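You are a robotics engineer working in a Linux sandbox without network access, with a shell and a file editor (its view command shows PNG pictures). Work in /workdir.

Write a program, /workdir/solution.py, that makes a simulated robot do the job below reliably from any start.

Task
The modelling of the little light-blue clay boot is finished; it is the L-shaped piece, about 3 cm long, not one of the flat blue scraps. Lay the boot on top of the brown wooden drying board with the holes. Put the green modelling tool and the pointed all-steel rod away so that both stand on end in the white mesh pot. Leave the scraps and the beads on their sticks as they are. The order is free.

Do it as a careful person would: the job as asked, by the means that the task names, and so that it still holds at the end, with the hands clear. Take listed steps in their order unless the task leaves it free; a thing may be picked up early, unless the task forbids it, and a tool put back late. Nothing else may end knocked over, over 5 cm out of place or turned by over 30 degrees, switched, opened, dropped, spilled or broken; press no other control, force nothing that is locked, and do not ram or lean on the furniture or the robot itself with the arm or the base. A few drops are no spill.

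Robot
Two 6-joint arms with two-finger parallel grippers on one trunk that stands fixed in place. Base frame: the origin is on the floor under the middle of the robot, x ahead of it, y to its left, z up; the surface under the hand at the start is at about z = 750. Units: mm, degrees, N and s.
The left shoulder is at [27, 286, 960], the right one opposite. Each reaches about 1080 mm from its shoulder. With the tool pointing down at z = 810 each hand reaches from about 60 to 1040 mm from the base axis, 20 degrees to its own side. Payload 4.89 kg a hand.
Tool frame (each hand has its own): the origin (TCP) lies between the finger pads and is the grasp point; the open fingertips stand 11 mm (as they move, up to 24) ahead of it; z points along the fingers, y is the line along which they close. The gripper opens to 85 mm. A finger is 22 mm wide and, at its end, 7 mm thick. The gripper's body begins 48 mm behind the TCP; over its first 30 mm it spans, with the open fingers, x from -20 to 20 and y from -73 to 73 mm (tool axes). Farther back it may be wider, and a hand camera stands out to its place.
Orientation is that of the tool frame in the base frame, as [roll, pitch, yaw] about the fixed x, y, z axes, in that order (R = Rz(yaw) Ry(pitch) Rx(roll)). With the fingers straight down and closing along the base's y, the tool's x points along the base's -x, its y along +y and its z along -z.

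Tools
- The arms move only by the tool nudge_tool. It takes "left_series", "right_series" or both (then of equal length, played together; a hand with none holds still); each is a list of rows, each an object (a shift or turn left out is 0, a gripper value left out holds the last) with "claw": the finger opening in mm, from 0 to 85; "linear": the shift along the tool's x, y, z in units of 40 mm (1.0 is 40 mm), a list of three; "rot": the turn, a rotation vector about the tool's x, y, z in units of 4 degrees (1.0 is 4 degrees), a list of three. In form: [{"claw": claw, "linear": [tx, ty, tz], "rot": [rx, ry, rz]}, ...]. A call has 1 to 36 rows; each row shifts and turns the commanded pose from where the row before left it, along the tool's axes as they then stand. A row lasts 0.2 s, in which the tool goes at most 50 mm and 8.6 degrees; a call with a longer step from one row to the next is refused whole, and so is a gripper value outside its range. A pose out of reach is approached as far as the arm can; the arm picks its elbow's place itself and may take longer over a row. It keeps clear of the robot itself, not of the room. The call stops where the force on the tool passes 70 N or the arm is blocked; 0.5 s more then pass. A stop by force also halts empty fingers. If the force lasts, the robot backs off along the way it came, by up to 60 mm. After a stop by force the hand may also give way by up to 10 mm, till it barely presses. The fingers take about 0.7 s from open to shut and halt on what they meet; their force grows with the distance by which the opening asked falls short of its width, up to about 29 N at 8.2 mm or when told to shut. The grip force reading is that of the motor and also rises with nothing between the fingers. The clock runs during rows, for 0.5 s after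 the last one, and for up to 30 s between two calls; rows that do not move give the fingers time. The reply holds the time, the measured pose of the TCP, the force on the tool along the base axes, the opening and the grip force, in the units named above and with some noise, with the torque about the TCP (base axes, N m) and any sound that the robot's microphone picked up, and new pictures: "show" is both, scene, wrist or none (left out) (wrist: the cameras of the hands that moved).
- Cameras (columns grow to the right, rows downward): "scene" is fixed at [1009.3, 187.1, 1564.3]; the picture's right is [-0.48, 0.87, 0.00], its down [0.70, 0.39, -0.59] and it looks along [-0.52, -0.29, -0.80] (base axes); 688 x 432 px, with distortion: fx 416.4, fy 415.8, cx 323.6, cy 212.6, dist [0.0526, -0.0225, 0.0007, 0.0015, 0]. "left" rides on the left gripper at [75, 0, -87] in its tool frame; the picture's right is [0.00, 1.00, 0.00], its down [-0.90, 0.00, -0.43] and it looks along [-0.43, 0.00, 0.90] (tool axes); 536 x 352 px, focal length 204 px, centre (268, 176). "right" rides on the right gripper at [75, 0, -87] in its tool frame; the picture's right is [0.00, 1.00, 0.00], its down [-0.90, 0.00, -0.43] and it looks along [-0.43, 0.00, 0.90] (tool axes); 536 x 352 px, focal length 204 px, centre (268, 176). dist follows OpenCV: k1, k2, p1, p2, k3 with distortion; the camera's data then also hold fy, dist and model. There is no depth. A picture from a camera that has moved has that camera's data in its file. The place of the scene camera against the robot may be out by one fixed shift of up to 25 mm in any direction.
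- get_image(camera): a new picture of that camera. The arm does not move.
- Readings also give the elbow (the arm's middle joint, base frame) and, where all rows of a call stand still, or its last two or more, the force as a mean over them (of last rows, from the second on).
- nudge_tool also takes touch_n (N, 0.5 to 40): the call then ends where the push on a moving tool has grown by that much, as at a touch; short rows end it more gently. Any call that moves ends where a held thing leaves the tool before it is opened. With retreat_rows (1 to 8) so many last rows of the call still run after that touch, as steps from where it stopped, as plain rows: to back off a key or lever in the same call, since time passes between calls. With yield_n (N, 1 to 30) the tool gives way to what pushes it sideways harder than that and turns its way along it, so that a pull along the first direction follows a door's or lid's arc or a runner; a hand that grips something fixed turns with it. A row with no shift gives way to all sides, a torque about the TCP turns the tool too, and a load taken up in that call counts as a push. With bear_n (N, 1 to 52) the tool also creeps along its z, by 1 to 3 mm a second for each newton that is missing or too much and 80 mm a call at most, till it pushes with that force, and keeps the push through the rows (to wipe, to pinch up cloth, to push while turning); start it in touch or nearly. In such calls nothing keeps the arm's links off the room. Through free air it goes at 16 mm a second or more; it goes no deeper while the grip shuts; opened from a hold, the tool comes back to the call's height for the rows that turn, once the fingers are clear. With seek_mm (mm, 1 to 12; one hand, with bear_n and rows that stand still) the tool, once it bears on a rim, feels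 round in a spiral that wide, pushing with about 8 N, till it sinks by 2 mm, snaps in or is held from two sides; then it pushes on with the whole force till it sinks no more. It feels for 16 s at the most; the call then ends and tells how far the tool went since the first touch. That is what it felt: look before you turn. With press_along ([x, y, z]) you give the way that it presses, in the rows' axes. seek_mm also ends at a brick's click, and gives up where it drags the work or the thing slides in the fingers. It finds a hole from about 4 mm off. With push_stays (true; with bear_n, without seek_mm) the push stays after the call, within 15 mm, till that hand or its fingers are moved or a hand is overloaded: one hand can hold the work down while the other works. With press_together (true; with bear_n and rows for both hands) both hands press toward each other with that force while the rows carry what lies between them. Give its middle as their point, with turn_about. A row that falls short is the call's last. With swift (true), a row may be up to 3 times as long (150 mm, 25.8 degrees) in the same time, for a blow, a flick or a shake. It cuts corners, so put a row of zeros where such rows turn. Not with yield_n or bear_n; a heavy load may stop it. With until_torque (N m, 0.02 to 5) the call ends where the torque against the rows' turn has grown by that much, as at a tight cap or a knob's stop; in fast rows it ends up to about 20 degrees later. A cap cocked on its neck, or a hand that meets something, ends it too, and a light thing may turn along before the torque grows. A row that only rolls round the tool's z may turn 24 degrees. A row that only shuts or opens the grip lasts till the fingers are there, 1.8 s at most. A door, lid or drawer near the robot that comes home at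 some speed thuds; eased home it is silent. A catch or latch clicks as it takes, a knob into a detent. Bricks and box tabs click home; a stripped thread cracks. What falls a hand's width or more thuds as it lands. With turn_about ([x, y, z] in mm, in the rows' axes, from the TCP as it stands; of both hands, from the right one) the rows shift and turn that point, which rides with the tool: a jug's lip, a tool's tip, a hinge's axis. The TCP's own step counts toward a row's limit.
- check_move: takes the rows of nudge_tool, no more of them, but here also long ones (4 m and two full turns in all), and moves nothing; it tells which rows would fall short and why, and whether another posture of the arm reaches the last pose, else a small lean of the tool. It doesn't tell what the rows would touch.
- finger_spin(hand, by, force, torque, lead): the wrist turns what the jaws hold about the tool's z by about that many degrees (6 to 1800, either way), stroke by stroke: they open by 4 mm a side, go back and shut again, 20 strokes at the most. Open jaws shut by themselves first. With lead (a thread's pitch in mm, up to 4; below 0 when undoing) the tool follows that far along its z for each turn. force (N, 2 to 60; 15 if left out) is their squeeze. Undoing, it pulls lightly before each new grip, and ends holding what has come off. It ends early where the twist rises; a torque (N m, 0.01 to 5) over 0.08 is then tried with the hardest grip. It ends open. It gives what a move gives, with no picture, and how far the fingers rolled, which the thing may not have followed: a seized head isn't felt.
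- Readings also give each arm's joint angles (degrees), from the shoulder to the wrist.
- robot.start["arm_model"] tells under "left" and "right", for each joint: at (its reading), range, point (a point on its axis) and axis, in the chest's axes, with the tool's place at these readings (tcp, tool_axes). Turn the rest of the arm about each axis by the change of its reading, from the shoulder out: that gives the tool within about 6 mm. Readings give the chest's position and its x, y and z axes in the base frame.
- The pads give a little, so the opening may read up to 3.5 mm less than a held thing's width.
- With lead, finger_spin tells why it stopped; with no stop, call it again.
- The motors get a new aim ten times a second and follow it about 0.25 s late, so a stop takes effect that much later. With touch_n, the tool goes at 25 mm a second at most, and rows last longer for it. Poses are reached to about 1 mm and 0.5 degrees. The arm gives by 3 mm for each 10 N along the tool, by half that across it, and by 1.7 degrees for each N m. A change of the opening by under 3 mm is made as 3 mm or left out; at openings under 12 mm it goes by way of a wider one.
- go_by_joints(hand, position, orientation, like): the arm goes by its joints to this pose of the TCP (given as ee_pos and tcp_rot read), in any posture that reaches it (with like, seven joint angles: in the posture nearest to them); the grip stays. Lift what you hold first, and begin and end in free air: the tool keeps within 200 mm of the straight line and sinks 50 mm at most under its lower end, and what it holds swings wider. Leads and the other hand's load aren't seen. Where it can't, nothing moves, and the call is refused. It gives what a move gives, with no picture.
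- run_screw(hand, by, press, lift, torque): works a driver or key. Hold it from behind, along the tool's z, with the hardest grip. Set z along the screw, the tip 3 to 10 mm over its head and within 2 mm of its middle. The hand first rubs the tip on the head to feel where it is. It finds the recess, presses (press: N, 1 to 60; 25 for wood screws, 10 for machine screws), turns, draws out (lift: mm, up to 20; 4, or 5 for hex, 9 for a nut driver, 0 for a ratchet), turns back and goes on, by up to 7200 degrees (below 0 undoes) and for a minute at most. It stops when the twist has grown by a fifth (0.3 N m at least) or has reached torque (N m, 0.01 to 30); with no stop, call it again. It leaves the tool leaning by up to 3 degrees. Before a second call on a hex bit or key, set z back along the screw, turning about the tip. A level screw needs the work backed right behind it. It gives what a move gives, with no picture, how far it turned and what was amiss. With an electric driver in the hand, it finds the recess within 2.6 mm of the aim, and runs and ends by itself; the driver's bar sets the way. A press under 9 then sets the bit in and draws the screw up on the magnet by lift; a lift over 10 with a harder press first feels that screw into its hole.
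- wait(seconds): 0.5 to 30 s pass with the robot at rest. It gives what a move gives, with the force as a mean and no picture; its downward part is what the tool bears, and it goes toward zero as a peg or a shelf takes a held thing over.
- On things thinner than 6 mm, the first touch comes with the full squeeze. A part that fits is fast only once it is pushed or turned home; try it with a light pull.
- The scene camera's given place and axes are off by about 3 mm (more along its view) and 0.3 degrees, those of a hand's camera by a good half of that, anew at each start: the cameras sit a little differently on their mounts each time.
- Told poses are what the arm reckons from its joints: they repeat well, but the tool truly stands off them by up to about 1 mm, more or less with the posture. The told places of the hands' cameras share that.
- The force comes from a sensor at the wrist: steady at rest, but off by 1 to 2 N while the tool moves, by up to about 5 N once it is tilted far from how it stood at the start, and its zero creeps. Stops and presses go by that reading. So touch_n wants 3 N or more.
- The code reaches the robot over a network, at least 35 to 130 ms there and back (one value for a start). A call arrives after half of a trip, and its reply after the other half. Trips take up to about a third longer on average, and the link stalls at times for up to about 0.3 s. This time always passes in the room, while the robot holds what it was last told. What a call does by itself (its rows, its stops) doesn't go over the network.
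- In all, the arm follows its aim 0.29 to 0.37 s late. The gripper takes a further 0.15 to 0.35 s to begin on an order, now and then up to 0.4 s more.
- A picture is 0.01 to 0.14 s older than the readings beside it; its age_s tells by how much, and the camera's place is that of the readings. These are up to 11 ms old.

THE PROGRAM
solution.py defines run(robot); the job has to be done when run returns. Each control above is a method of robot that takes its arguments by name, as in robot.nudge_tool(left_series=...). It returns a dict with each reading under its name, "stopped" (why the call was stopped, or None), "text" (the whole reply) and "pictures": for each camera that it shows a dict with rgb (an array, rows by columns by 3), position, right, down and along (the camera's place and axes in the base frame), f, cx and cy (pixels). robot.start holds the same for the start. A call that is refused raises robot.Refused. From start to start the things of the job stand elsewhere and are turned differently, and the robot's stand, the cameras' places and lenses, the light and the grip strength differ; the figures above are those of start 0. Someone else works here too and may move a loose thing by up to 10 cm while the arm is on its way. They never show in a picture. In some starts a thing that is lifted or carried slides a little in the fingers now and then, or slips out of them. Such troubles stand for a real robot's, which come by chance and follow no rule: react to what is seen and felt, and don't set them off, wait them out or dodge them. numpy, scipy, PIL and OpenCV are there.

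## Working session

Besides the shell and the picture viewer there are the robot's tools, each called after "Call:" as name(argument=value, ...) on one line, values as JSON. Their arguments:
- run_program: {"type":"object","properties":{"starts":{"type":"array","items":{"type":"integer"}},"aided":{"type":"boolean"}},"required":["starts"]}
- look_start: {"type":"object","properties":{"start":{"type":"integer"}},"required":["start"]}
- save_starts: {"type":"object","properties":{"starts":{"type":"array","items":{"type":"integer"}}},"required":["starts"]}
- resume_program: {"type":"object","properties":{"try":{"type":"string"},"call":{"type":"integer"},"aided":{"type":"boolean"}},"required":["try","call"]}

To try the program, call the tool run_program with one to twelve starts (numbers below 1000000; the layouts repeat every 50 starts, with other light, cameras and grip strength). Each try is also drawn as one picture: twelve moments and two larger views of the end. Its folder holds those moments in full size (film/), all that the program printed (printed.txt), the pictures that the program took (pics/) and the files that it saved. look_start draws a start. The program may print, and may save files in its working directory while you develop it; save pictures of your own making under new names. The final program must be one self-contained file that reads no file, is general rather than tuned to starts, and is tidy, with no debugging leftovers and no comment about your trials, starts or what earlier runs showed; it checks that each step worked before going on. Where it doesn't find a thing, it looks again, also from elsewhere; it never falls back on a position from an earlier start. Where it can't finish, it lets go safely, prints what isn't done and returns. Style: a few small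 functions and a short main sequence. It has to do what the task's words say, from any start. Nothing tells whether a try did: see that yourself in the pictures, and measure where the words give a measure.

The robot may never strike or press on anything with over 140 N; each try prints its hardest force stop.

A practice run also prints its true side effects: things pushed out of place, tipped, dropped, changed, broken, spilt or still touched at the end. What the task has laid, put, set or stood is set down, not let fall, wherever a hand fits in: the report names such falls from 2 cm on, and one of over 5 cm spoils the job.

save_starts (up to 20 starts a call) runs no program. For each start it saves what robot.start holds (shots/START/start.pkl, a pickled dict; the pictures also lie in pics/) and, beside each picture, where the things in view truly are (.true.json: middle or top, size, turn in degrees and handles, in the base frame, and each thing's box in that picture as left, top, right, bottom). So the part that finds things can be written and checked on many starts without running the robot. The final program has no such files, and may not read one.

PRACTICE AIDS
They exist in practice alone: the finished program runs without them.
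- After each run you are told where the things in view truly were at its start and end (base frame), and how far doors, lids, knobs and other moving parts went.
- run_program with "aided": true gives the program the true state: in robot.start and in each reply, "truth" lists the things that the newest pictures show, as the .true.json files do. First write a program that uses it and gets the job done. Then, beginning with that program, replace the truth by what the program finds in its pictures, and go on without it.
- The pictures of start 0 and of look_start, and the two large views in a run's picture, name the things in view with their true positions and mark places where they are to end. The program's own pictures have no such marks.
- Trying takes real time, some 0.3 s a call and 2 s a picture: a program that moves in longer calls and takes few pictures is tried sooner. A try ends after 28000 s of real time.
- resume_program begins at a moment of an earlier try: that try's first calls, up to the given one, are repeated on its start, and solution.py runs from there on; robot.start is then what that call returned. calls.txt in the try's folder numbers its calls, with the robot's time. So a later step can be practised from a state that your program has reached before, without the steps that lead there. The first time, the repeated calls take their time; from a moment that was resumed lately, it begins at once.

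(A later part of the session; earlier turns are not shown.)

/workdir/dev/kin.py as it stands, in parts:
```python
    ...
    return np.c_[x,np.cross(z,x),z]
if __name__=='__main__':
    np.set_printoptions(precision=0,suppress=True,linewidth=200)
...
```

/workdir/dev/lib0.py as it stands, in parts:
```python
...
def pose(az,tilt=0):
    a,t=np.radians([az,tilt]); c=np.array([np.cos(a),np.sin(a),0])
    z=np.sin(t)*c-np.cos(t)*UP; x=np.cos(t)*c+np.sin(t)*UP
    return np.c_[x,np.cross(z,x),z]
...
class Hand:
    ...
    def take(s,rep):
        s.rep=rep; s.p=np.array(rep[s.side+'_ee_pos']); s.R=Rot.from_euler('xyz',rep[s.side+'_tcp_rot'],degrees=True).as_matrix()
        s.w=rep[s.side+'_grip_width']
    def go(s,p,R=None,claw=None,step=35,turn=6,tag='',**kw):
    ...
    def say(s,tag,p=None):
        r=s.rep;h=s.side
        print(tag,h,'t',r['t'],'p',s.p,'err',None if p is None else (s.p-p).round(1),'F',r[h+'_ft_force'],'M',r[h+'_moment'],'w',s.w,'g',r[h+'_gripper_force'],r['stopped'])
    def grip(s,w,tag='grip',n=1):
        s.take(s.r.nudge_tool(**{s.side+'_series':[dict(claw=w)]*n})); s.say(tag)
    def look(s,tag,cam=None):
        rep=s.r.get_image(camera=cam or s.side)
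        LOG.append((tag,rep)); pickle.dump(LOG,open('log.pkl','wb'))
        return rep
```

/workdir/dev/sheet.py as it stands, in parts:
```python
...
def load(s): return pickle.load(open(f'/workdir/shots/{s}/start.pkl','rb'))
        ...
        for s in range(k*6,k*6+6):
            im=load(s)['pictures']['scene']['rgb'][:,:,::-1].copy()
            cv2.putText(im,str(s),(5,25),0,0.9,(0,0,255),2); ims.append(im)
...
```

View /workdir/runs/003_start0/film.png

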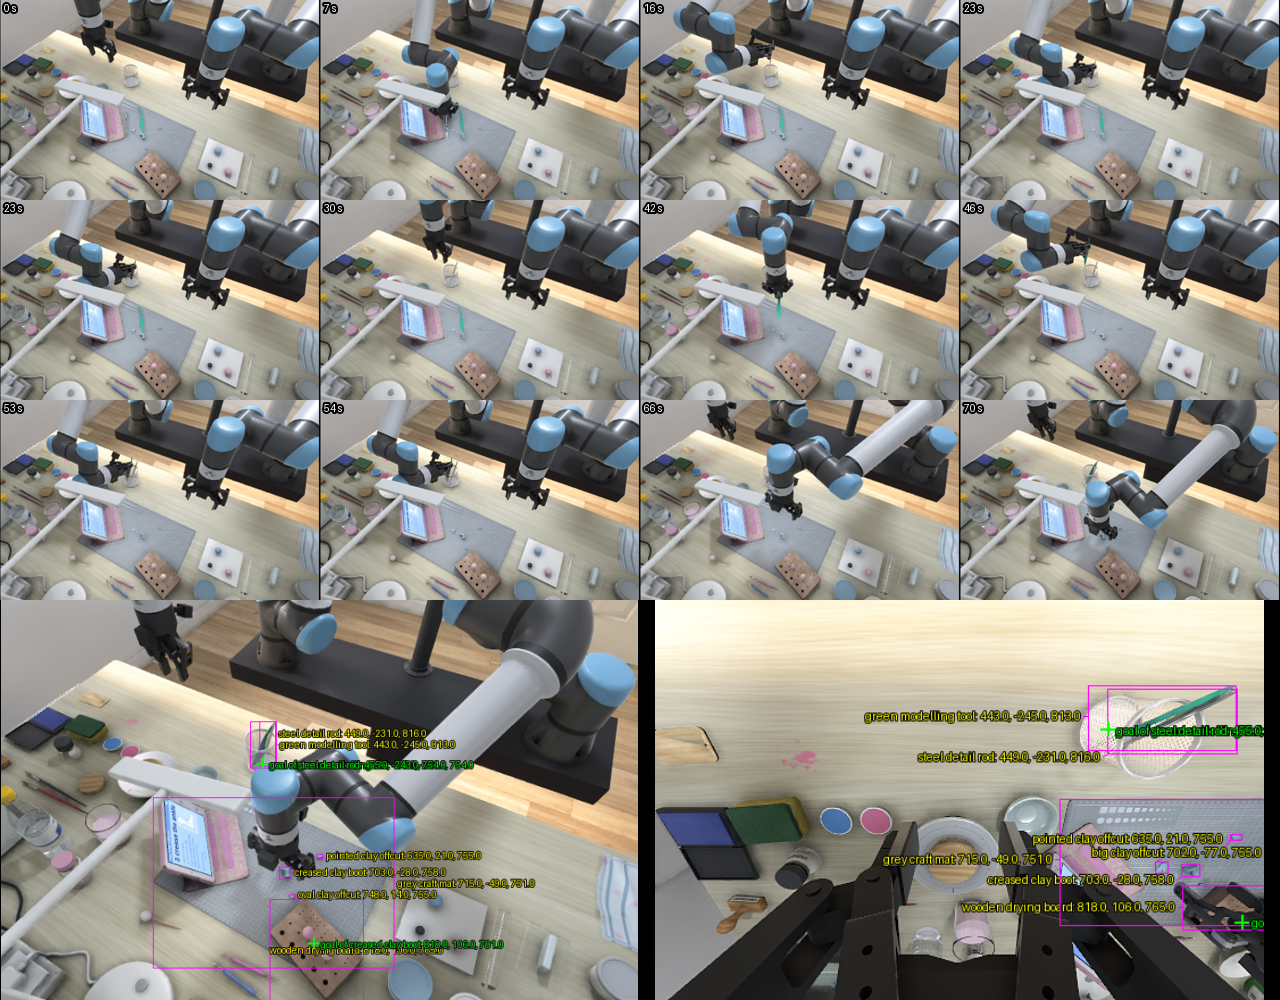

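```bash
cd /workdir/runs/003_start0; ls . pics | head -70 | tr '\n' ' '; grep -v '^left_\|^right_\|^chest' printed.txt | cut -c1-190 | head -24; cat > /workdir/dev/mont.py <<'E'
import sys,pickle,cv2,numpy as np
def mont(ims,cols,out,names=None,size=None):
    h,w=size or ims[0].shape[:2]; L=[]
    for i,im in enumerate(ims):
        im=cv2.resize(im,(w,h),interpolation=cv2.INTER_AREA if im.shape[0]>h else cv2.INTER_CUBIC).copy()
        if im.ndim==2: im=cv2.cvtColor(im,cv2.COLOR_GRAY2BGR)
        if names: cv2.putText(im,str(names[i]),(4,16),0,0.5,(0,0,255),1,cv2.LINE_AA)
        L.append(im)
    while len(L)%cols: L.append(np.zeros_like(L[0]))
    cv2.imwrite(out,np.vstack([np.hstack(L[i:i+cols]) for i in range(0,len(L),cols)]))
if __name__=='__main__':
    log=pickle.load(open(sys.argv[1],'rb')); idx=[int(i) for i in sys.argv[2].split(',')]
    mont([list(log[i][1]['pictures'].values())[0]['rgb'][:,:,::-1] for i in idx],3,'/workdir/dev/m.png',[f'{i} {log[i][0]}' for i in idx])
E
python3 /workdir/dev/mont.py log.pkl 0,1,3,5,7,10,13,15,17,23,24,26
```

```text
.: calls.txt film film.png log.pkl pics printed.txt solution.py  pics: 000_left.json 000_left.png 000_right.json 000_right.png 000_scene.json 000_scene.png 002_right.json 002_right.png 004_right.json 004_right.png 009_right.json 009_right.png 011_right.json 011_right.png 013_right.json 013_right.png 016_right.json 016_right.png 017_scene.json 017_scene.png 021_right.json 021_right.png 022_scene.json 022_scene.png 024_right.json 024_right.png 026_right.json 026_right.png 029_right.json 029_right.png 031_right.json 031_right.png 033_right.json 033_right.png 038_right.json 038_right.png 040_right.json 040_right.png 043_right.json 043_right.png 045_right.json 045_right.png 046_scene.json 046_scene.png 050_right.json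 050_right.png 051_scene.json 051_scene.png 053_right.json 053_right.png 055_right.json 055_right.png 058_right.json 058_right.png 062_left.json 062_left.png 064_left.json 064_left.png 066_left.json 066_left.png over right t 2.0 p [ 660.1 -144.2  919.8] err [ 0.1  0.5 -0.2] F [-0.4, -0.3, 0.2] M [0.03, -0.07, -0.01] w 60.3 g 0.1 None
low right t 3.5 p [ 660.3 -145.5  830. ] err [ 0.3 -0.8  0. ] F [0.5, -0.2, 0.5] M [0.03, 0.06, 0.01] w 28.4 g 0.0 None
lower right t 4.9 p [ 659.8 -144.3  785.3] err [-0.2  0.4  0.3] F [-0.3, 0.1, 0.2] M [-0.01, -0.06, 0.02] w 28.4 g 0.0 None
touch right t 7.1 p [ 660.8 -145.   776.8] err [ 0.8 -0.3  6.8] F [-0.1, -0.4, 0.6] M [0.04, -0.02, 0.02] w 28.4 g 0.1 stopped in row 7 (right hand): the force on the tool changed by as much
t: 7.1
right joints allow a turn about the tool's z of: [190.0, -150.0]
stopped in row 7 (right hand): the force on the tool changed by as much as was asked; the commanded pose now lies on the row's line, as far along as the tool got
back right t 8.1 p [ 660.5 -145.   777.8] err [-0.3  0.   0. ] F [-0.1, 0.1, -0.3] M [-0.03, -0.02, 0.02] w 28.4 g 0.0 None
grip right t 9.9 p [ 660.6 -145.   777.8] err None F [0.0, -0.6, -0.1] M [0.06, 0.0, 0.02] w 7.1 g 28.8 None
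lift right t 11.6 p [ 659.6 -144.3  899.8] err [-0.4  0.4 -0.2] F [0.4, -0.3, -0.5] M [0.05, 0.07, -0.01] w 7.1 g 28.8 None
overpot right t 15.4 p [ 454.9 -230.4  991.2] err [0.7 0.3 0.4] F [2.2, 0.1, 2.9] M [-0.14, -0.31, 0.03] w 7.1 g 29.2 None
in right t 20.6 p [ 454.  -230.9  890.9] err [-0.2 -0.2  0.1] F [1.9, -0.5, 3.5] M [-0.13, -0.44, -0.03] w 7.1 g 28.4 None
down right t 23.1 p [ 453.8 -230.9  870.8] err [-0.4 -0.2 10. ] F [2.3, -0.2, 3.4] M [-0.16, -0.39, 0.02] w 7.1 g 28.7 stopped in row 9 (right hand): the force on the tool changed by as much
grip right t 24.9 p [ 453.8 -230.9  870.9] err None F [2.1, -0.4, 3.9] M [-0.14, -0.41, -0.02] w 44.8 g 0.0 None
away right t 26.4 p [ 490.7 -237.1  945.1] err [-0.1  0.3  0.5] F [1.8, -0.6, 3.3] M [-0.11, -0.36, -0.07] w 44.8 g 0.1 None
up right t 29.8 p [ 515.  -242.5  980.3] err [0.  0.5 0.3] F [-0.6, -0.3, -0.3] M [0.03, -0.07, 0.01] w 44.8 g 0.1 None
over right t 32.1 p [ 602.6 -100.9  919.5] err [-0.1 -0.  -0.5] F [-0.3, -0.1, 0.5] M [0.0, -0.06, -0.01] w 60.1 g 0.0 None
low right t 34.4 p [ 603.2 -101.4  830.4] err [ 0.5 -0.5  0.4] F [-0.5, -0.5, 0.3] M [0.07, -0.06, 0.01] w 28.0 g 0.0 None
lower right t 35.7 p [ 602.5 -100.7  785.2] err [-0.2  0.2  0.2] F [-0.1, -0.5, 0.1] M [0.06, -0.01, 0.02] w 28.0 g 0.0 None
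touch right t 37.7 p [ 602.4 -100.3  777. ] err [-0.3  0.6  7. ] F [0.4, 0.1, 1.0] M [-0.03, 0.04, 0.0] w 28.0 g 0.1 stopped in row 6 (right hand): the force on the tool changed by as much a
t: 37.7
right joints allow a turn about the tool's z of: [190.0, -150.0]
stopped in row 6 (right hand): the force on the tool changed by as much as was asked; the commanded pose now lies on the row's line, as far along as the tool got
back right t 38.7 p [ 602.3 -100.4  777.9] err [-0.1 -0.1 -0.1] F [-0.1, -0.3, 0.0] M [0.03, -0.03, 0.0] w 28.0 g 0.0 None
```

View /workdir/dev/m.png

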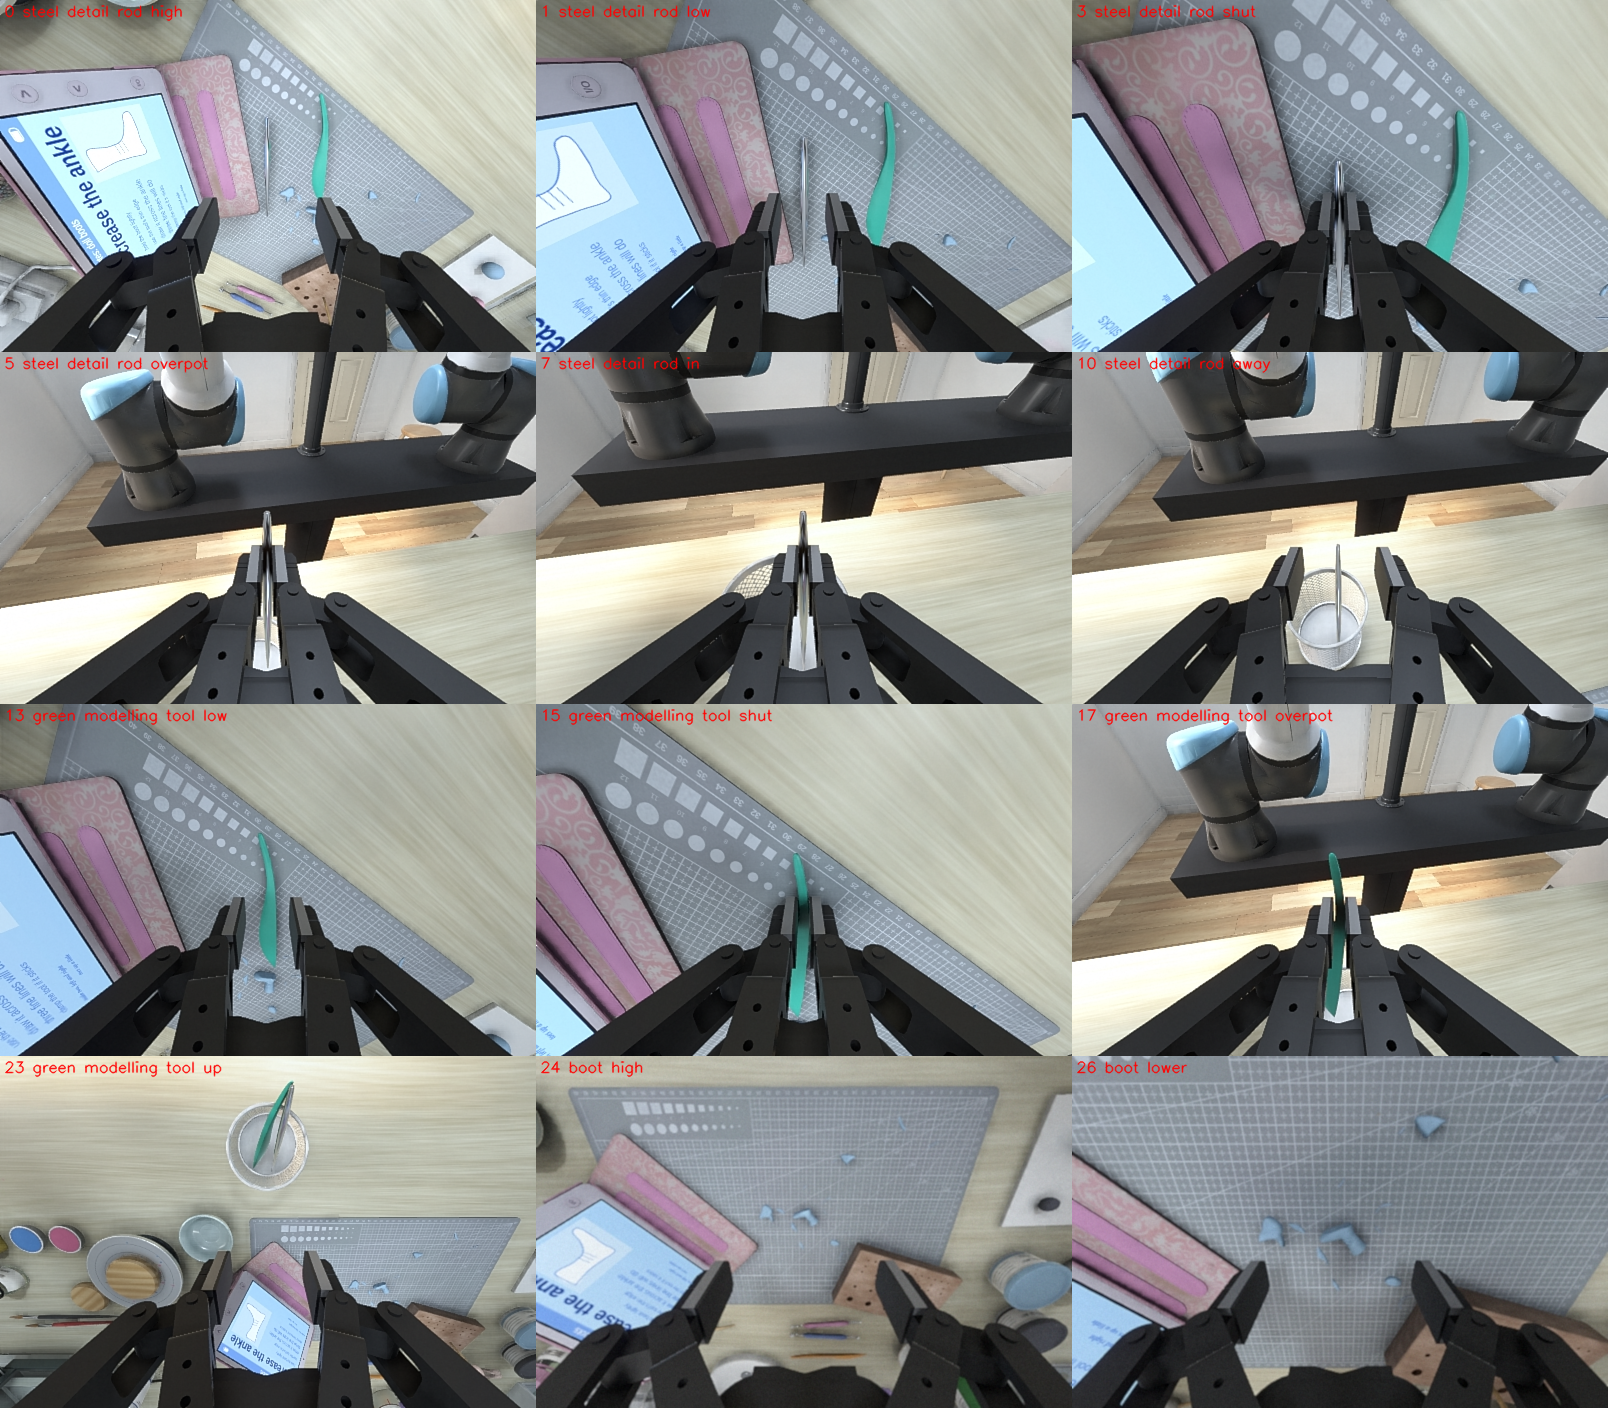

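```bash
cd /workdir; cat > dev/geo.py <<'E'
import numpy as np, cv2
def project(pic,P):
    d=np.asarray(P,float)-pic['position']; z=d@pic['along']
    x=d@pic['right']/z; y=d@pic['down']/z
    if 'dist' in pic:
        k1,k2,p1,p2,k3=pic['dist']; r=x*x+y*y; g=1+k1*r+k2*r*r+k3*r**3
        x,y=x*g+2*p1*x*y+p2*(r+2*x*x),y*g+p1*(r+2*y*y)+2*p2*x*y
    return np.stack([pic['cx']+pic['f']*x,pic['cy']+pic.get('fy',pic['f'])*y],-1)
def ortho(pic,c,half,z,res):
    a=np.arange(-half,half,res); X,Y=np.meshgrid(c[0]+a,c[1]+a,indexing='ij')
    uv=(project(pic,np.dstack([X,Y,np.full_like(X,z)]))-0.5).astype(np.float32)
    return cv2.remap(pic['rgb'],uv[...,0],uv[...,1],cv2.INTER_CUBIC)
E
cat dev/lib0.py > solution.py; cat >> solution.py <<'E'
def run(robot):
    T={t['name']:t for t in robot.start['truth']}
    L,R=Hand(robot,'left'),Hand(robot,'right')
    b=np.array(T['creased clay boot']['centre'])
    L.go([450,300,1000])
    R.go([b[0]-100,b[1],900],pose(180),tag='over')
    R.go([b[0]+5,b[1],800],pose(180,10),tag='over'); R.look('boot low')
    R.go([b[0]-10,b[1],790],pose(220,0),tag='over'); R.look('boot low')
    R.go([b[0]-10,b[1],790],pose(140,0),tag='over'); R.look('boot low')
    R.go([b[0]-150,b[1],900],pose(180,0),tag='over')
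    R.go([400,-200,1200],pose(180,-30),tag='over'); R.look('lamp')
    R.go([400,-350,1200],pose(180,-30),tag='over'); R.look('lamp')
    R.go([400,-50,1200],pose(180,-30),tag='over'); R.look('lamp')
E
```

```text
(no output)
```

Call:
run_program(starts=[0], aided=true)

```text
start 0: the program ran to its end; ended at 23 s after 15 calls; force stops 0; side effects: none; picture: runs/004_start0/film.png
truly, at the start (base frame, mm): creased clay boot middle [703.0, -28.0, 758.0]; wooden drying board middle [818.0, 106.0, 765.0], turned -108.0 degrees; green modelling tool middle [633.0, -78.0, 756.0], turned 37.0 degrees; pot top [455.0, -243.0, 754.0], turned 25.0 degrees; steel detail rod middle [694.0, -120.0, 756.0], turned 36.0 degrees; tablet next key middle [707.0, -318.0, 852.0], slid to -0.0 (shut 0.0, open 1.0); tablet back key middle [695.0, -306.0, 827.0], slid to -0.0 (shut 0.0, open 1.0); tablet power key middle [677.0, -287.0, 787.0], slid to -0.0 (shut 0.0, open 1.0); bead bowl middle [590.0, -340.0, 767.0], turned -90.0 degrees; brush pot middle [455.0, -243.0, 799.0], turned 25.0 degrees; blue clay ball middle [615.0, 285.0, 769.0]; white tablet middle [758.0, -244.0, 818.0], turned -136.0 degrees; tablet holder middle [761.0, -247.0, 817.0], turned to 0.1 degrees (shut 0.0, open -45.0); pointed clay offcut middle [635.0, 21.0, 755.0]; black clay ball middle [688.0, 275.0, 765.0]; lamp head middle [802.0, -140.0, 1115.0], turned to 15.0 degrees (shut 0.0, open 30.0)
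truly, at the end (base frame, mm): creased clay boot middle [703.0, -28.0, 758.0]; wooden drying board middle [818.0, 106.0, 765.0], turned -108.0 degrees; green modelling tool middle [633.0, -78.0, 756.0], turned 37.0 degrees; pot top [455.0, -243.0, 754.0], turned 25.0 degrees; steel detail rod middle [694.0, -120.0, 756.0], turned 36.0 degrees; blue clay ball middle [615.0, 285.0, 769.0]; white work tile middle [645.0, 310.0, 753.0], turned -88.0 degrees; clear clay roller middle [645.0, 413.0, 762.0], turned -89.0 degrees; pink clay ball middle [680.0, 345.0, 768.0]; black clay ball middle [688.0, 275.0, 765.0]; clear rolling paddle middle [615.0, 495.0, 767.0], turned -94.0 degrees; offcut tub lid middle [610.0, 605.0, 792.0], turned -82.0 degrees; blue clay tub lid middle [795.0, 285.0, 792.0], turned -98.0 degrees; pointed clay offcut middle [635.0, 21.0, 755.0]; kitchen scale tare button middle [722.0, 511.0, 769.0], slid to -0.0 (shut 0.0, open 2.0); offcut tub middle [610.0, 605.0, 772.0], turned -82.0 degrees
truly, parts that move: tablet next key slides from 0 (shut) to 1 (open) mm: -0 at the start, -0 to -0 on the way, -0 at the end; tablet back key slides from 0 (shut) to 1 (open) mm: -0 at the start, -0 to -0 on the way, -0 at the end; tablet power key slides from 0 (shut) to 1 (open) mm: -0 at the start, -0 to -0 on the way, -0 at the end; tablet holder turns from 0 (shut) to -45 (open) degrees: 0.1 at the start, 0.1 to 0.1 on the way, 0.1 at the end; lamp head turns from 0 (shut) to 30 (open) degrees: 15 at the start, 15 to 15 on the way, 15 at the end; turntable plate turns from 0 (shut) to 360 (open) degrees: -0 at the start, -0 to -0 on the way, -0 at the end; kitchen scale tare button slides from 0 (shut) to 2 (open) mm: -0 at the start, -0 to -0 on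 the way, -0 at the end
 left t 2.0 p [ 449.1  300.5 1000.1] err [-0.9  0.5  0.1] F [-0.7, 0.5, 0.1] M [-0.08, -0.12, 0.0] w 85.3 g 0.0 None
over right t 4.6 p [603.6 -28.  899.7] err [ 0.6  0.  -0.3] F [-0.3, -0.3, -0.2] M [0.05, -0.08, 0.01] w 85.3 g 0.0 None
over right t 6.4 p [708.2 -28.2 800.4] err [ 0.2 -0.2  0.4] F [-0.4, -0.9, 0.1] M [0.08, -0.06, -0.02] w 85.3 g 0.1 None
over right t 8.8 p [693.1 -28.3 790. ] err [ 0.1 -0.3  0. ] F [-0.3, -0.8, -0.4] M [0.11, -0.05, 0.01] w 85.3 g 0.2 None
over right t 12.5 p [693.1 -28.3 790.2] err [ 0.1 -0.3  0.2] F [0.4, -0.3, -0.1] M [0.05, 0.05, 0.02] w 85.3 g 0.1 None
over right t 14.9 p [552.9 -27.7 899.8] err [-0.1  0.3 -0.2] F [0.3, -0.5, -0.5] M [0.09, 0.04, 0.01] w 85.3 g 0.1 None
over right t 18.1 p [ 400.  -201.1 1199.7] err [ 0.  -1.1 -0.3] F [-0.3, 0.6, -1.6] M [-0.05, -0.13, -0.07] w 85.3 g 0.0 None
over right t 20.0 p [ 400.5 -349.3 1200.1] err [0.5 0.7 0.1] F [-1.1, 0.1, -0.9] M [0.0, -0.16, -0.01] w 85.3 g 0.0 None
over right t 22.8 p [ 400.4  -50.2 1199.2] err [ 0.4 -0.2 -0.8] F [0.0, -0.1, -1.4] M [0.06, -0.09, 0.02] w 85.3 g 0.0 None
```

```bash
cd /workdir; d=$(ls -d runs/* | tail -1); python3 - $d <<'E'
import sys; sys.path.insert(0,'dev')
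from geo import *; from mont import *
log=pickle.load(open(sys.argv[1]+'/log.pkl','rb'))
P=[list(r['pictures'].values())[0] for t,r in log]
ims=[]
for p in P[:3]:
    o=ortho(p,(703,-28),40,758,0.15)[:,:,::-1].copy()
    for k in range(0,81,10):
        q=int(k/0.15); cv2.line(o,(q,0),(q,12),(0,0,255)); cv2.line(o,(0,q),(12,q),(0,0,255))
    cv2.circle(o,(266,266),2,(0,0,255)); ims.append(o)
a=np.hstack([cv2.resize(i,(536,536)) for i in ims]); b=np.hstack([p['rgb'][:,:,::-1] for p in P[3:]])
cv2.imwrite('dev/m.png',np.vstack([a,b]))
print([t for t in log[0][1]['truth'] if 'mat' in t['name'] or 'big' in t['name']])
E
```

```text
[{'name': 'grey craft mat', 'centre': [715.0, -49.0, 751.0], 'size': [450.0, 300.0, 3.0], 'yaw': -90.0, 'tilt': 0, 'foot_top_z': [750.0, 753.0]}, {'name': 'big clay offcut', 'centre': [702.0, -77.0, 755.0], 'corners': [[713.0, -72.0, 754.0], [697.0, -70.0, 754.0], [693.0, -80.0, 754.0], [710.0, -87.0, 753.0]], 'top_z': 757.0}]
```

View /workdir/dev/m.png

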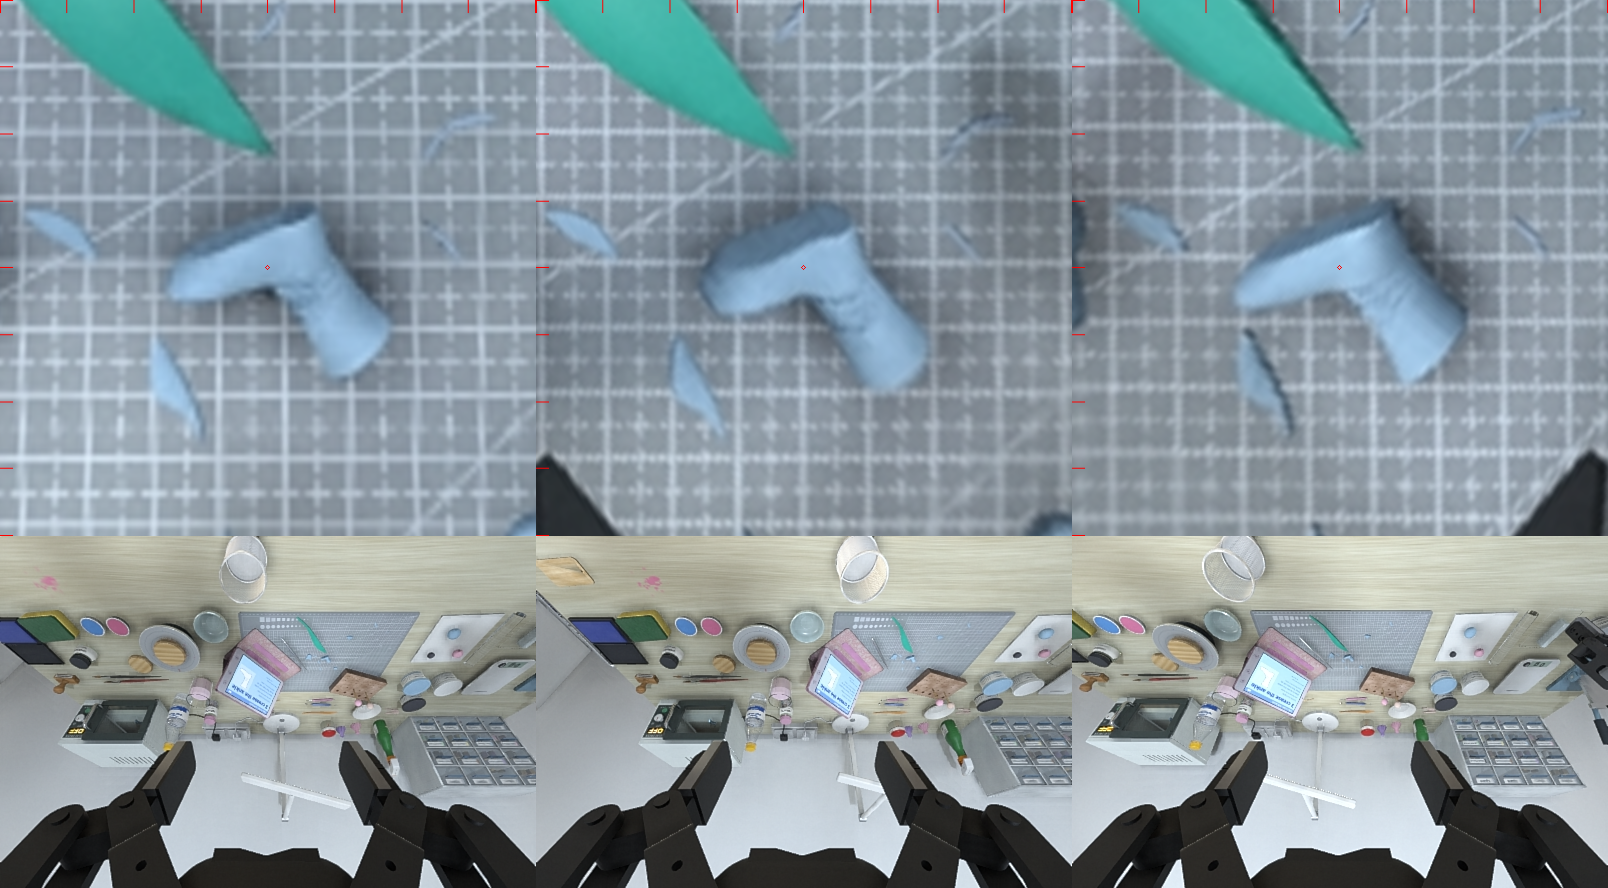

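```bash
cd /workdir; d=runs/004_start0; python3 - $d <<'E'
import sys; sys.path.insert(0,'dev')
from geo import *; from mont import *
log=pickle.load(open(sys.argv[1]+'/log.pkl','rb'))
P=[list(r['pictures'].values())[0] for t,r in log]
def tri(obs):
    A=np.zeros((3,3));b=np.zeros(3)
    for p,(u,v) in obs:
        d=p['along']+p['right']*(u-p['cx'])/p['f']+p['down']*(v-p['cy'])/p['f']; d/=np.linalg.norm(d); M=np.eye(3)-np.outer(d,d); A+=M;b+=M@p['position']
    return np.linalg.solve(A,b)
print(tri([(P[3],(241,239)),(P[4],(302,241))]),tri([(P[3],(349,270)),(P[5],(283,268))]))
E
cat dev/lib0.py > solution.py; cat >> solution.py <<'E'
def run(robot):
    T={t['name']:t for t in robot.start['truth']}
    L,R=Hand(robot,'left'),Hand(robot,'right')
    b=np.array(T['creased clay boot']['centre'])
    R.go([450,-400,1000])
    g=b+[13,12,0]; az=215
    L.go([b[0]-100,b[1],850],pose(az),claw=24,tag='over')
    L.go([g[0],g[1],800],tag='over'); L.look('before')
    L.go([g[0],g[1],779.5],step=8,tag='down'); L.look('at')
    for w in (13,9.5):
        L.grip(w); L.take(robot.wait(seconds=1)); L.say('w'); rep=L.look('grip %s'%w); print([t for t in rep['truth'] if 'boot' in t['name']])
    L.go([g[0],g[1],815],step=10,tag='up'); rep=L.look('up'); print([t for t in rep['truth'] if 'boot' in t['name']])
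    L.go([g[0],65,815],step=20,tag='up')
    L.go([782,65,815],step=20,tag='up'); L.look('over')
    L.go([782,65,804],step=3,tag='down',touch_n=3); L.look('down')
    L.grip(24); L.go([772,70,835],step=10); rep=L.look('after'); print([t for t in rep['truth'] if 'boot' in t['name']])
    L.go([650,150,900])
E
```

```text
[ 786.14067369 -265.15753034 1085.32109689] [ 791.40768648  -16.17487831 1150.50078778]
```

Call:
run_program(starts=[0], aided=true)

```text
start 0: the program ran to its end; ended at 26 s after 23 calls; force stops 0; side effects: none; picture: runs/005_start0/film.png
truly, at the start (base frame, mm): creased clay boot middle [703.0, -28.0, 758.0]; wooden drying board middle [818.0, 106.0, 765.0], turned -108.0 degrees; green modelling tool middle [633.0, -78.0, 756.0], turned 37.0 degrees; pot top [455.0, -243.0, 754.0], turned 25.0 degrees; steel detail rod middle [694.0, -120.0, 756.0], turned 36.0 degrees; tablet next key middle [707.0, -318.0, 852.0], slid to -0.0 (shut 0.0, open 1.0); tablet back key middle [695.0, -306.0, 827.0], slid to -0.0 (shut 0.0, open 1.0); tablet power key middle [677.0, -287.0, 787.0], slid to -0.0 (shut 0.0, open 1.0); bead bowl middle [590.0, -340.0, 767.0], turned -90.0 degrees; brush pot middle [455.0, -243.0, 799.0], turned 25.0 degrees; blue clay ball middle [615.0, 285.0, 769.0]; white tablet middle [758.0, -244.0, 818.0], turned -136.0 degrees; tablet holder middle [761.0, -247.0, 817.0], turned to 0.1 degrees (shut 0.0, open -45.0); pointed clay offcut middle [635.0, 21.0, 755.0]; black clay ball middle [688.0, 275.0, 765.0]; lamp head middle [802.0, -140.0, 1115.0], turned to 15.0 degrees (shut 0.0, open 30.0)
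truly, at the end (base frame, mm): creased clay boot middle [701.0, -32.0, 758.0]; wooden drying board middle [818.0, 106.0, 765.0], turned -108.0 degrees; green modelling tool middle [633.0, -78.0, 756.0], turned 37.0 degrees; pot top [455.0, -243.0, 754.0], turned 25.0 degrees; steel detail rod middle [694.0, -120.0, 756.0], turned 36.0 degrees; clay trimming middle [620.0, 120.0, 753.0], turned -90.0 degrees; black clay ball middle [688.0, 275.0, 765.0]; pink clay bead middle [820.0, 92.0, 837.0], turned -108.0 degrees; blue clay ball middle [615.0, 285.0, 769.0]; pointed clay offcut middle [635.0, 21.0, 755.0]; beige clay bead middle [836.0, 138.0, 837.0], turned -108.0 degrees; pink bead stick middle [821.0, 92.0, 796.0], turned -108.0 degrees; clay trimming middle [686.0, 2.0, 753.0], turned -90.0 degrees; beige bead stick middle [837.0, 139.0, 796.0], turned -108.0 degrees; white work tile middle [645.0, 310.0, 753.0], turned -88.0 degrees; oval clay offcut middle [748.0, 14.0, 755.0]
truly, parts that move: tablet next key slides from 0 (shut) to 1 (open) mm: -0 at the start, -0 to -0 on the way, -0 at the end; tablet back key slides from 0 (shut) to 1 (open) mm: -0 at the start, -0 to -0 on the way, -0 at the end; tablet power key slides from 0 (shut) to 1 (open) mm: -0 at the start, -0 to -0 on the way, -0 at the end; tablet holder turns from 0 (shut) to -45 (open) degrees: 0.1 at the start, 0.1 to 0.1 on the way, 0.1 at the end; lamp head turns from 0 (shut) to 30 (open) degrees: 15 at the start, 15 to 15 on the way, 15 at the end; turntable plate turns from 0 (shut) to 360 (open) degrees: -0 at the start, -0 to -0 on the way, -0 at the end
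 right t 1.8 p [ 449.9 -399.7 1000. ] err [-0.1  0.3  0. ] F [-0.2, 0.5, -0.1] M [-0.07, 0.0, 0.0] w 85.3 g 0.1 None
over left t 4.0 p [603.1 -28.1 849.9] err [ 0.1 -0.1 -0.1] F [-0.5, 0.3, 0.3] M [-0.04, -0.04, -0.01] w 24.4 g 0.1 None
over left t 5.6 p [715.1 -15.3 799.3] err [-0.9  0.7 -0.7] F [-1.0, 0.3, 0.0] M [-0.05, -0.15, 0.0] w 24.4 g 0.0 None
down left t 7.2 p [715.8 -17.1 779.7] err [-0.2 -1.1  0.2] F [-0.5, 0.1, 0.2] M [0.0, -0.08, 0.01] w 24.4 g 0.1 None
grip left t 8.7 p [716.6 -16.6 779.6] err None F [-0.5, 0.3, -0.4] M [-0.06, -0.06, 0.01] w 13.6 g 0.1 None
w left t 10.4 p [716.6 -16.6 779.7] err None F [-0.5, -0.3, -0.4] M [0.03, -0.07, 0.01] w 13.6 g 0.0 None
[{'name': 'creased clay boot', 'centre': [701.0, -32.0, 758.0], 'corners': [[708.0, -45.0, 759.0], [705.0, -20.0, 761.0], [693.0, -27.0, 760.0], [704.0, -44.0, 759.0]], 'top_z': 764.0}]
grip left t 12.2 p [716.6 -16.6 779.7] err None F [-0.6, 0.2, -0.5] M [-0.03, -0.07, 0.01] w 8.8 g 0.0 None
w left t 13.9 p [716.6 -16.6 779.6] err None F [-0.6, 0.4, -0.4] M [-0.06, -0.07, 0.01] w 8.8 g 0.1 None
[{'name': 'creased clay boot', 'centre': [701.0, -32.0, 758.0], 'corners': [[708.0, -45.0, 759.0], [705.0, -20.0, 761.0], [693.0, -27.0, 760.0], [704.0, -44.0, 759.0]], 'top_z': 764.0}]
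up left t 15.7 p [715.6 -16.1 815.7] err [-0.4 -0.1  0.7] F [-0.2, 0.2, -0.2] M [-0.01, -0.04, -0.03] w 8.8 g 0.1 None
[{'name': 'creased clay boot', 'centre': [701.0, -32.0, 758.0], 'corners': [[708.0, -45.0, 760.0], [705.0, -20.0, 761.0], [693.0, -27.0, 760.0], [704.0, -44.0, 759.0]], 'top_z': 764.0}]
up left t 17.7 p [716.1  65.3 815. ] err [0.1 0.3 0. ] F [-1.0, -0.1, -0.3] M [0.02, -0.15, 0.0] w 8.8 g 0.0 None
up left t 19.3 p [781.8  64.2 814.4] err [-0.2 -0.8 -0.6] F [-1.1, -0.9, 0.1] M [0.13, -0.16, 0.01] w 8.8 g 0.0 None
down left t 21.1 p [782.4  64.6 804.5] err [ 0.4 -0.4  0.5] F [-0.6, -0.6, 0.1] M [0.09, -0.11, 0.01] w 8.8 g 0.1 None
grip left t 22.6 p [782.3  64.6 804.4] err None F [-0.5, -0.7, 0.3] M [0.11, -0.1, 0.01] w 23.9 g 0.0 None
 left t 24.2 p [772.   70.2 834.8] err [ 0.   0.2 -0.2] F [-1.1, 0.0, -1.1] M [0.0, -0.17, -0.02] w 23.9 g 0.1 None
[{'name': 'creased clay boot', 'centre': [701.0, -32.0, 758.0], 'corners': [[708.0, -45.0, 760.0], [705.0, -20.0, 761.0], [693.0, -27.0, 760.0], [704.0, -44.0, 759.0]], 'top_z': 764.0}]
 left t 26.2 p [650.2 150.8 900.2] err [0.2 0.8 0.2] F [-1.0, -0.1, -0.6] M [0.02, -0.13, -0.01] w 23.9 g 0.0 None
```

```bash
cd /workdir; d=$(ls -d runs/* | tail -1); cut -c1-260 $d/printed.txt | head -8; python3 dev/mont.py $d/log.pkl 0,1,3,4,6,7
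```

```text
 right t 1.8 p [ 449.9 -399.7 1000. ] err [-0.1  0.3  0. ] F [-0.2, 0.5, -0.1] M [-0.07, 0.0, 0.0] w 85.3 g 0.1 None
over left t 4.0 p [603.1 -28.1 849.9] err [ 0.1 -0.1 -0.1] F [-0.5, 0.3, 0.3] M [-0.04, -0.04, -0.01] w 24.4 g 0.1 None
over left t 5.6 p [715.1 -15.3 799.3] err [-0.9  0.7 -0.7] F [-1.0, 0.3, 0.0] M [-0.05, -0.15, 0.0] w 24.4 g 0.0 None
down left t 7.2 p [715.8 -17.1 779.7] err [-0.2 -1.1  0.2] F [-0.5, 0.1, 0.2] M [0.0, -0.08, 0.01] w 24.4 g 0.1 None
grip left t 8.7 p [716.6 -16.6 779.6] err None F [-0.5, 0.3, -0.4] M [-0.06, -0.06, 0.01] w 13.6 g 0.1 None
w left t 10.4 p [716.6 -16.6 779.7] err None F [-0.5, -0.3, -0.4] M [0.03, -0.07, 0.01] w 13.6 g 0.0 None
[{'name': 'creased clay boot', 'centre': [701.0, -32.0, 758.0], 'corners': [[708.0, -45.0, 759.0], [705.0, -20.0, 761.0], [693.0, -27.0, 760.0], [704.0, -44.0, 759.0]], 'top_z': 764.0}]
grip left t 12.2 p [716.6 -16.6 779.7] err None F [-0.6, 0.2, -0.5] M [-0.03, -0.07, 0.01] w 8.8 g 0.0 None
```

View /workdir/dev/m.png

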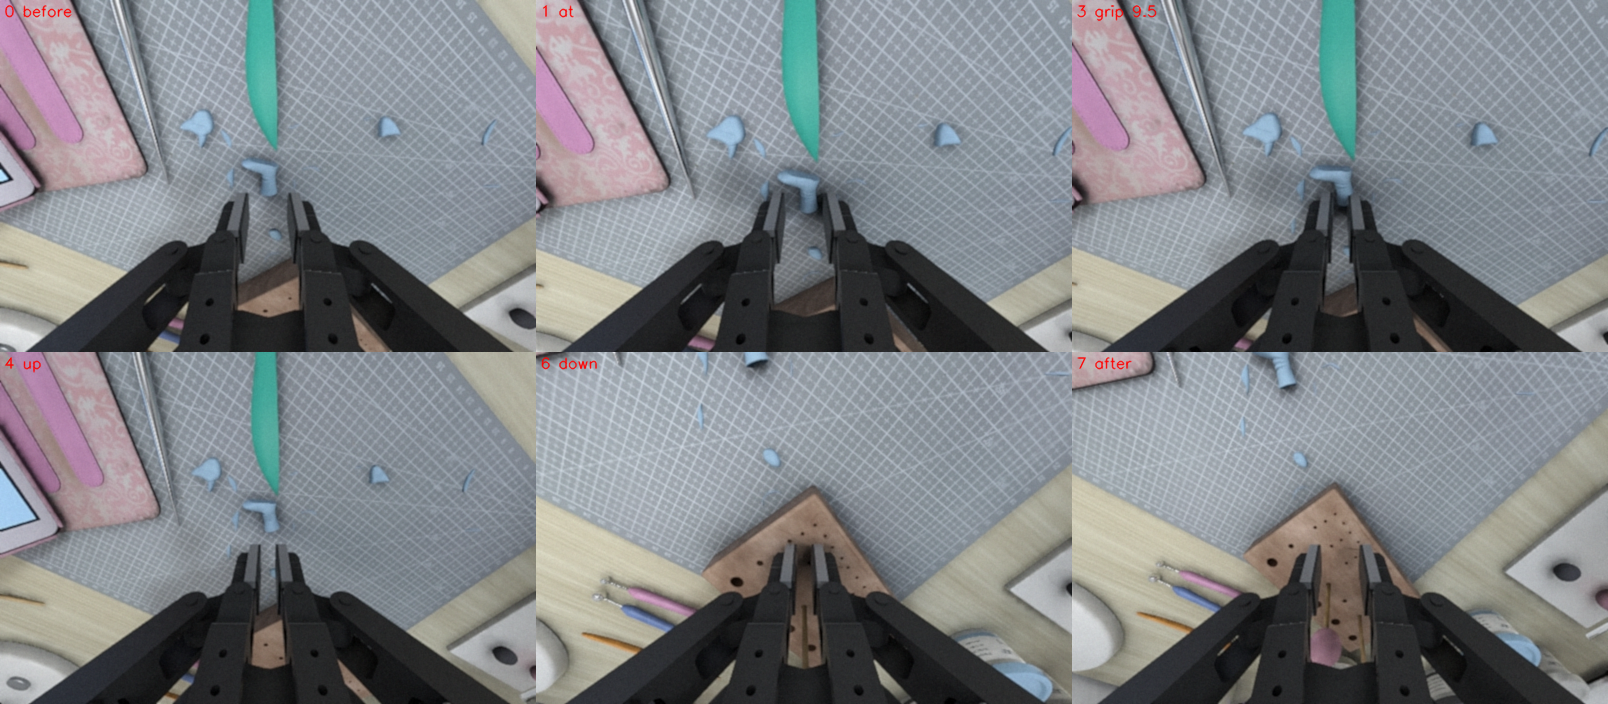

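```bash
cd /workdir; cat dev/lib0.py > solution.py; cat >> solution.py <<'E'
def run(robot):
    T={t['name']:t for t in robot.start['truth']}
    L,R=Hand(robot,'left'),Hand(robot,'right')
    b=np.array(T['creased clay boot']['centre'])
    L.go([450,300,1000]); L=R
    def tr(tag):
        rep=L.look(tag); print('   ',[(t['centre'],t['corners'],t['top_z']) for t in rep['truth'] if 'boot' in t['name']])
    g=b+[12,12,0]; az=212
    L.go([b[0]-100,b[1],850],pose(az),claw=24,tag='over')
    L.go([g[0],g[1],800],tag='over'); tr('before')
    for w in (9,7,5,2):
        L.go([g[0],g[1],778.5],step=8,tag='down')
        L.grip(w); L.take(robot.wait(seconds=1)); L.say('w'); tr('grip %s'%w)
        L.go([g[0],g[1],790],step=4,tag='up'); tr('up')
        L.go([g[0],g[1],778.7],step=4,tag='down')
        L.grip(24); L.go([g[0],g[1],790],step=4,tag='up'); tr('released')
E
```

```text
(no output)
```

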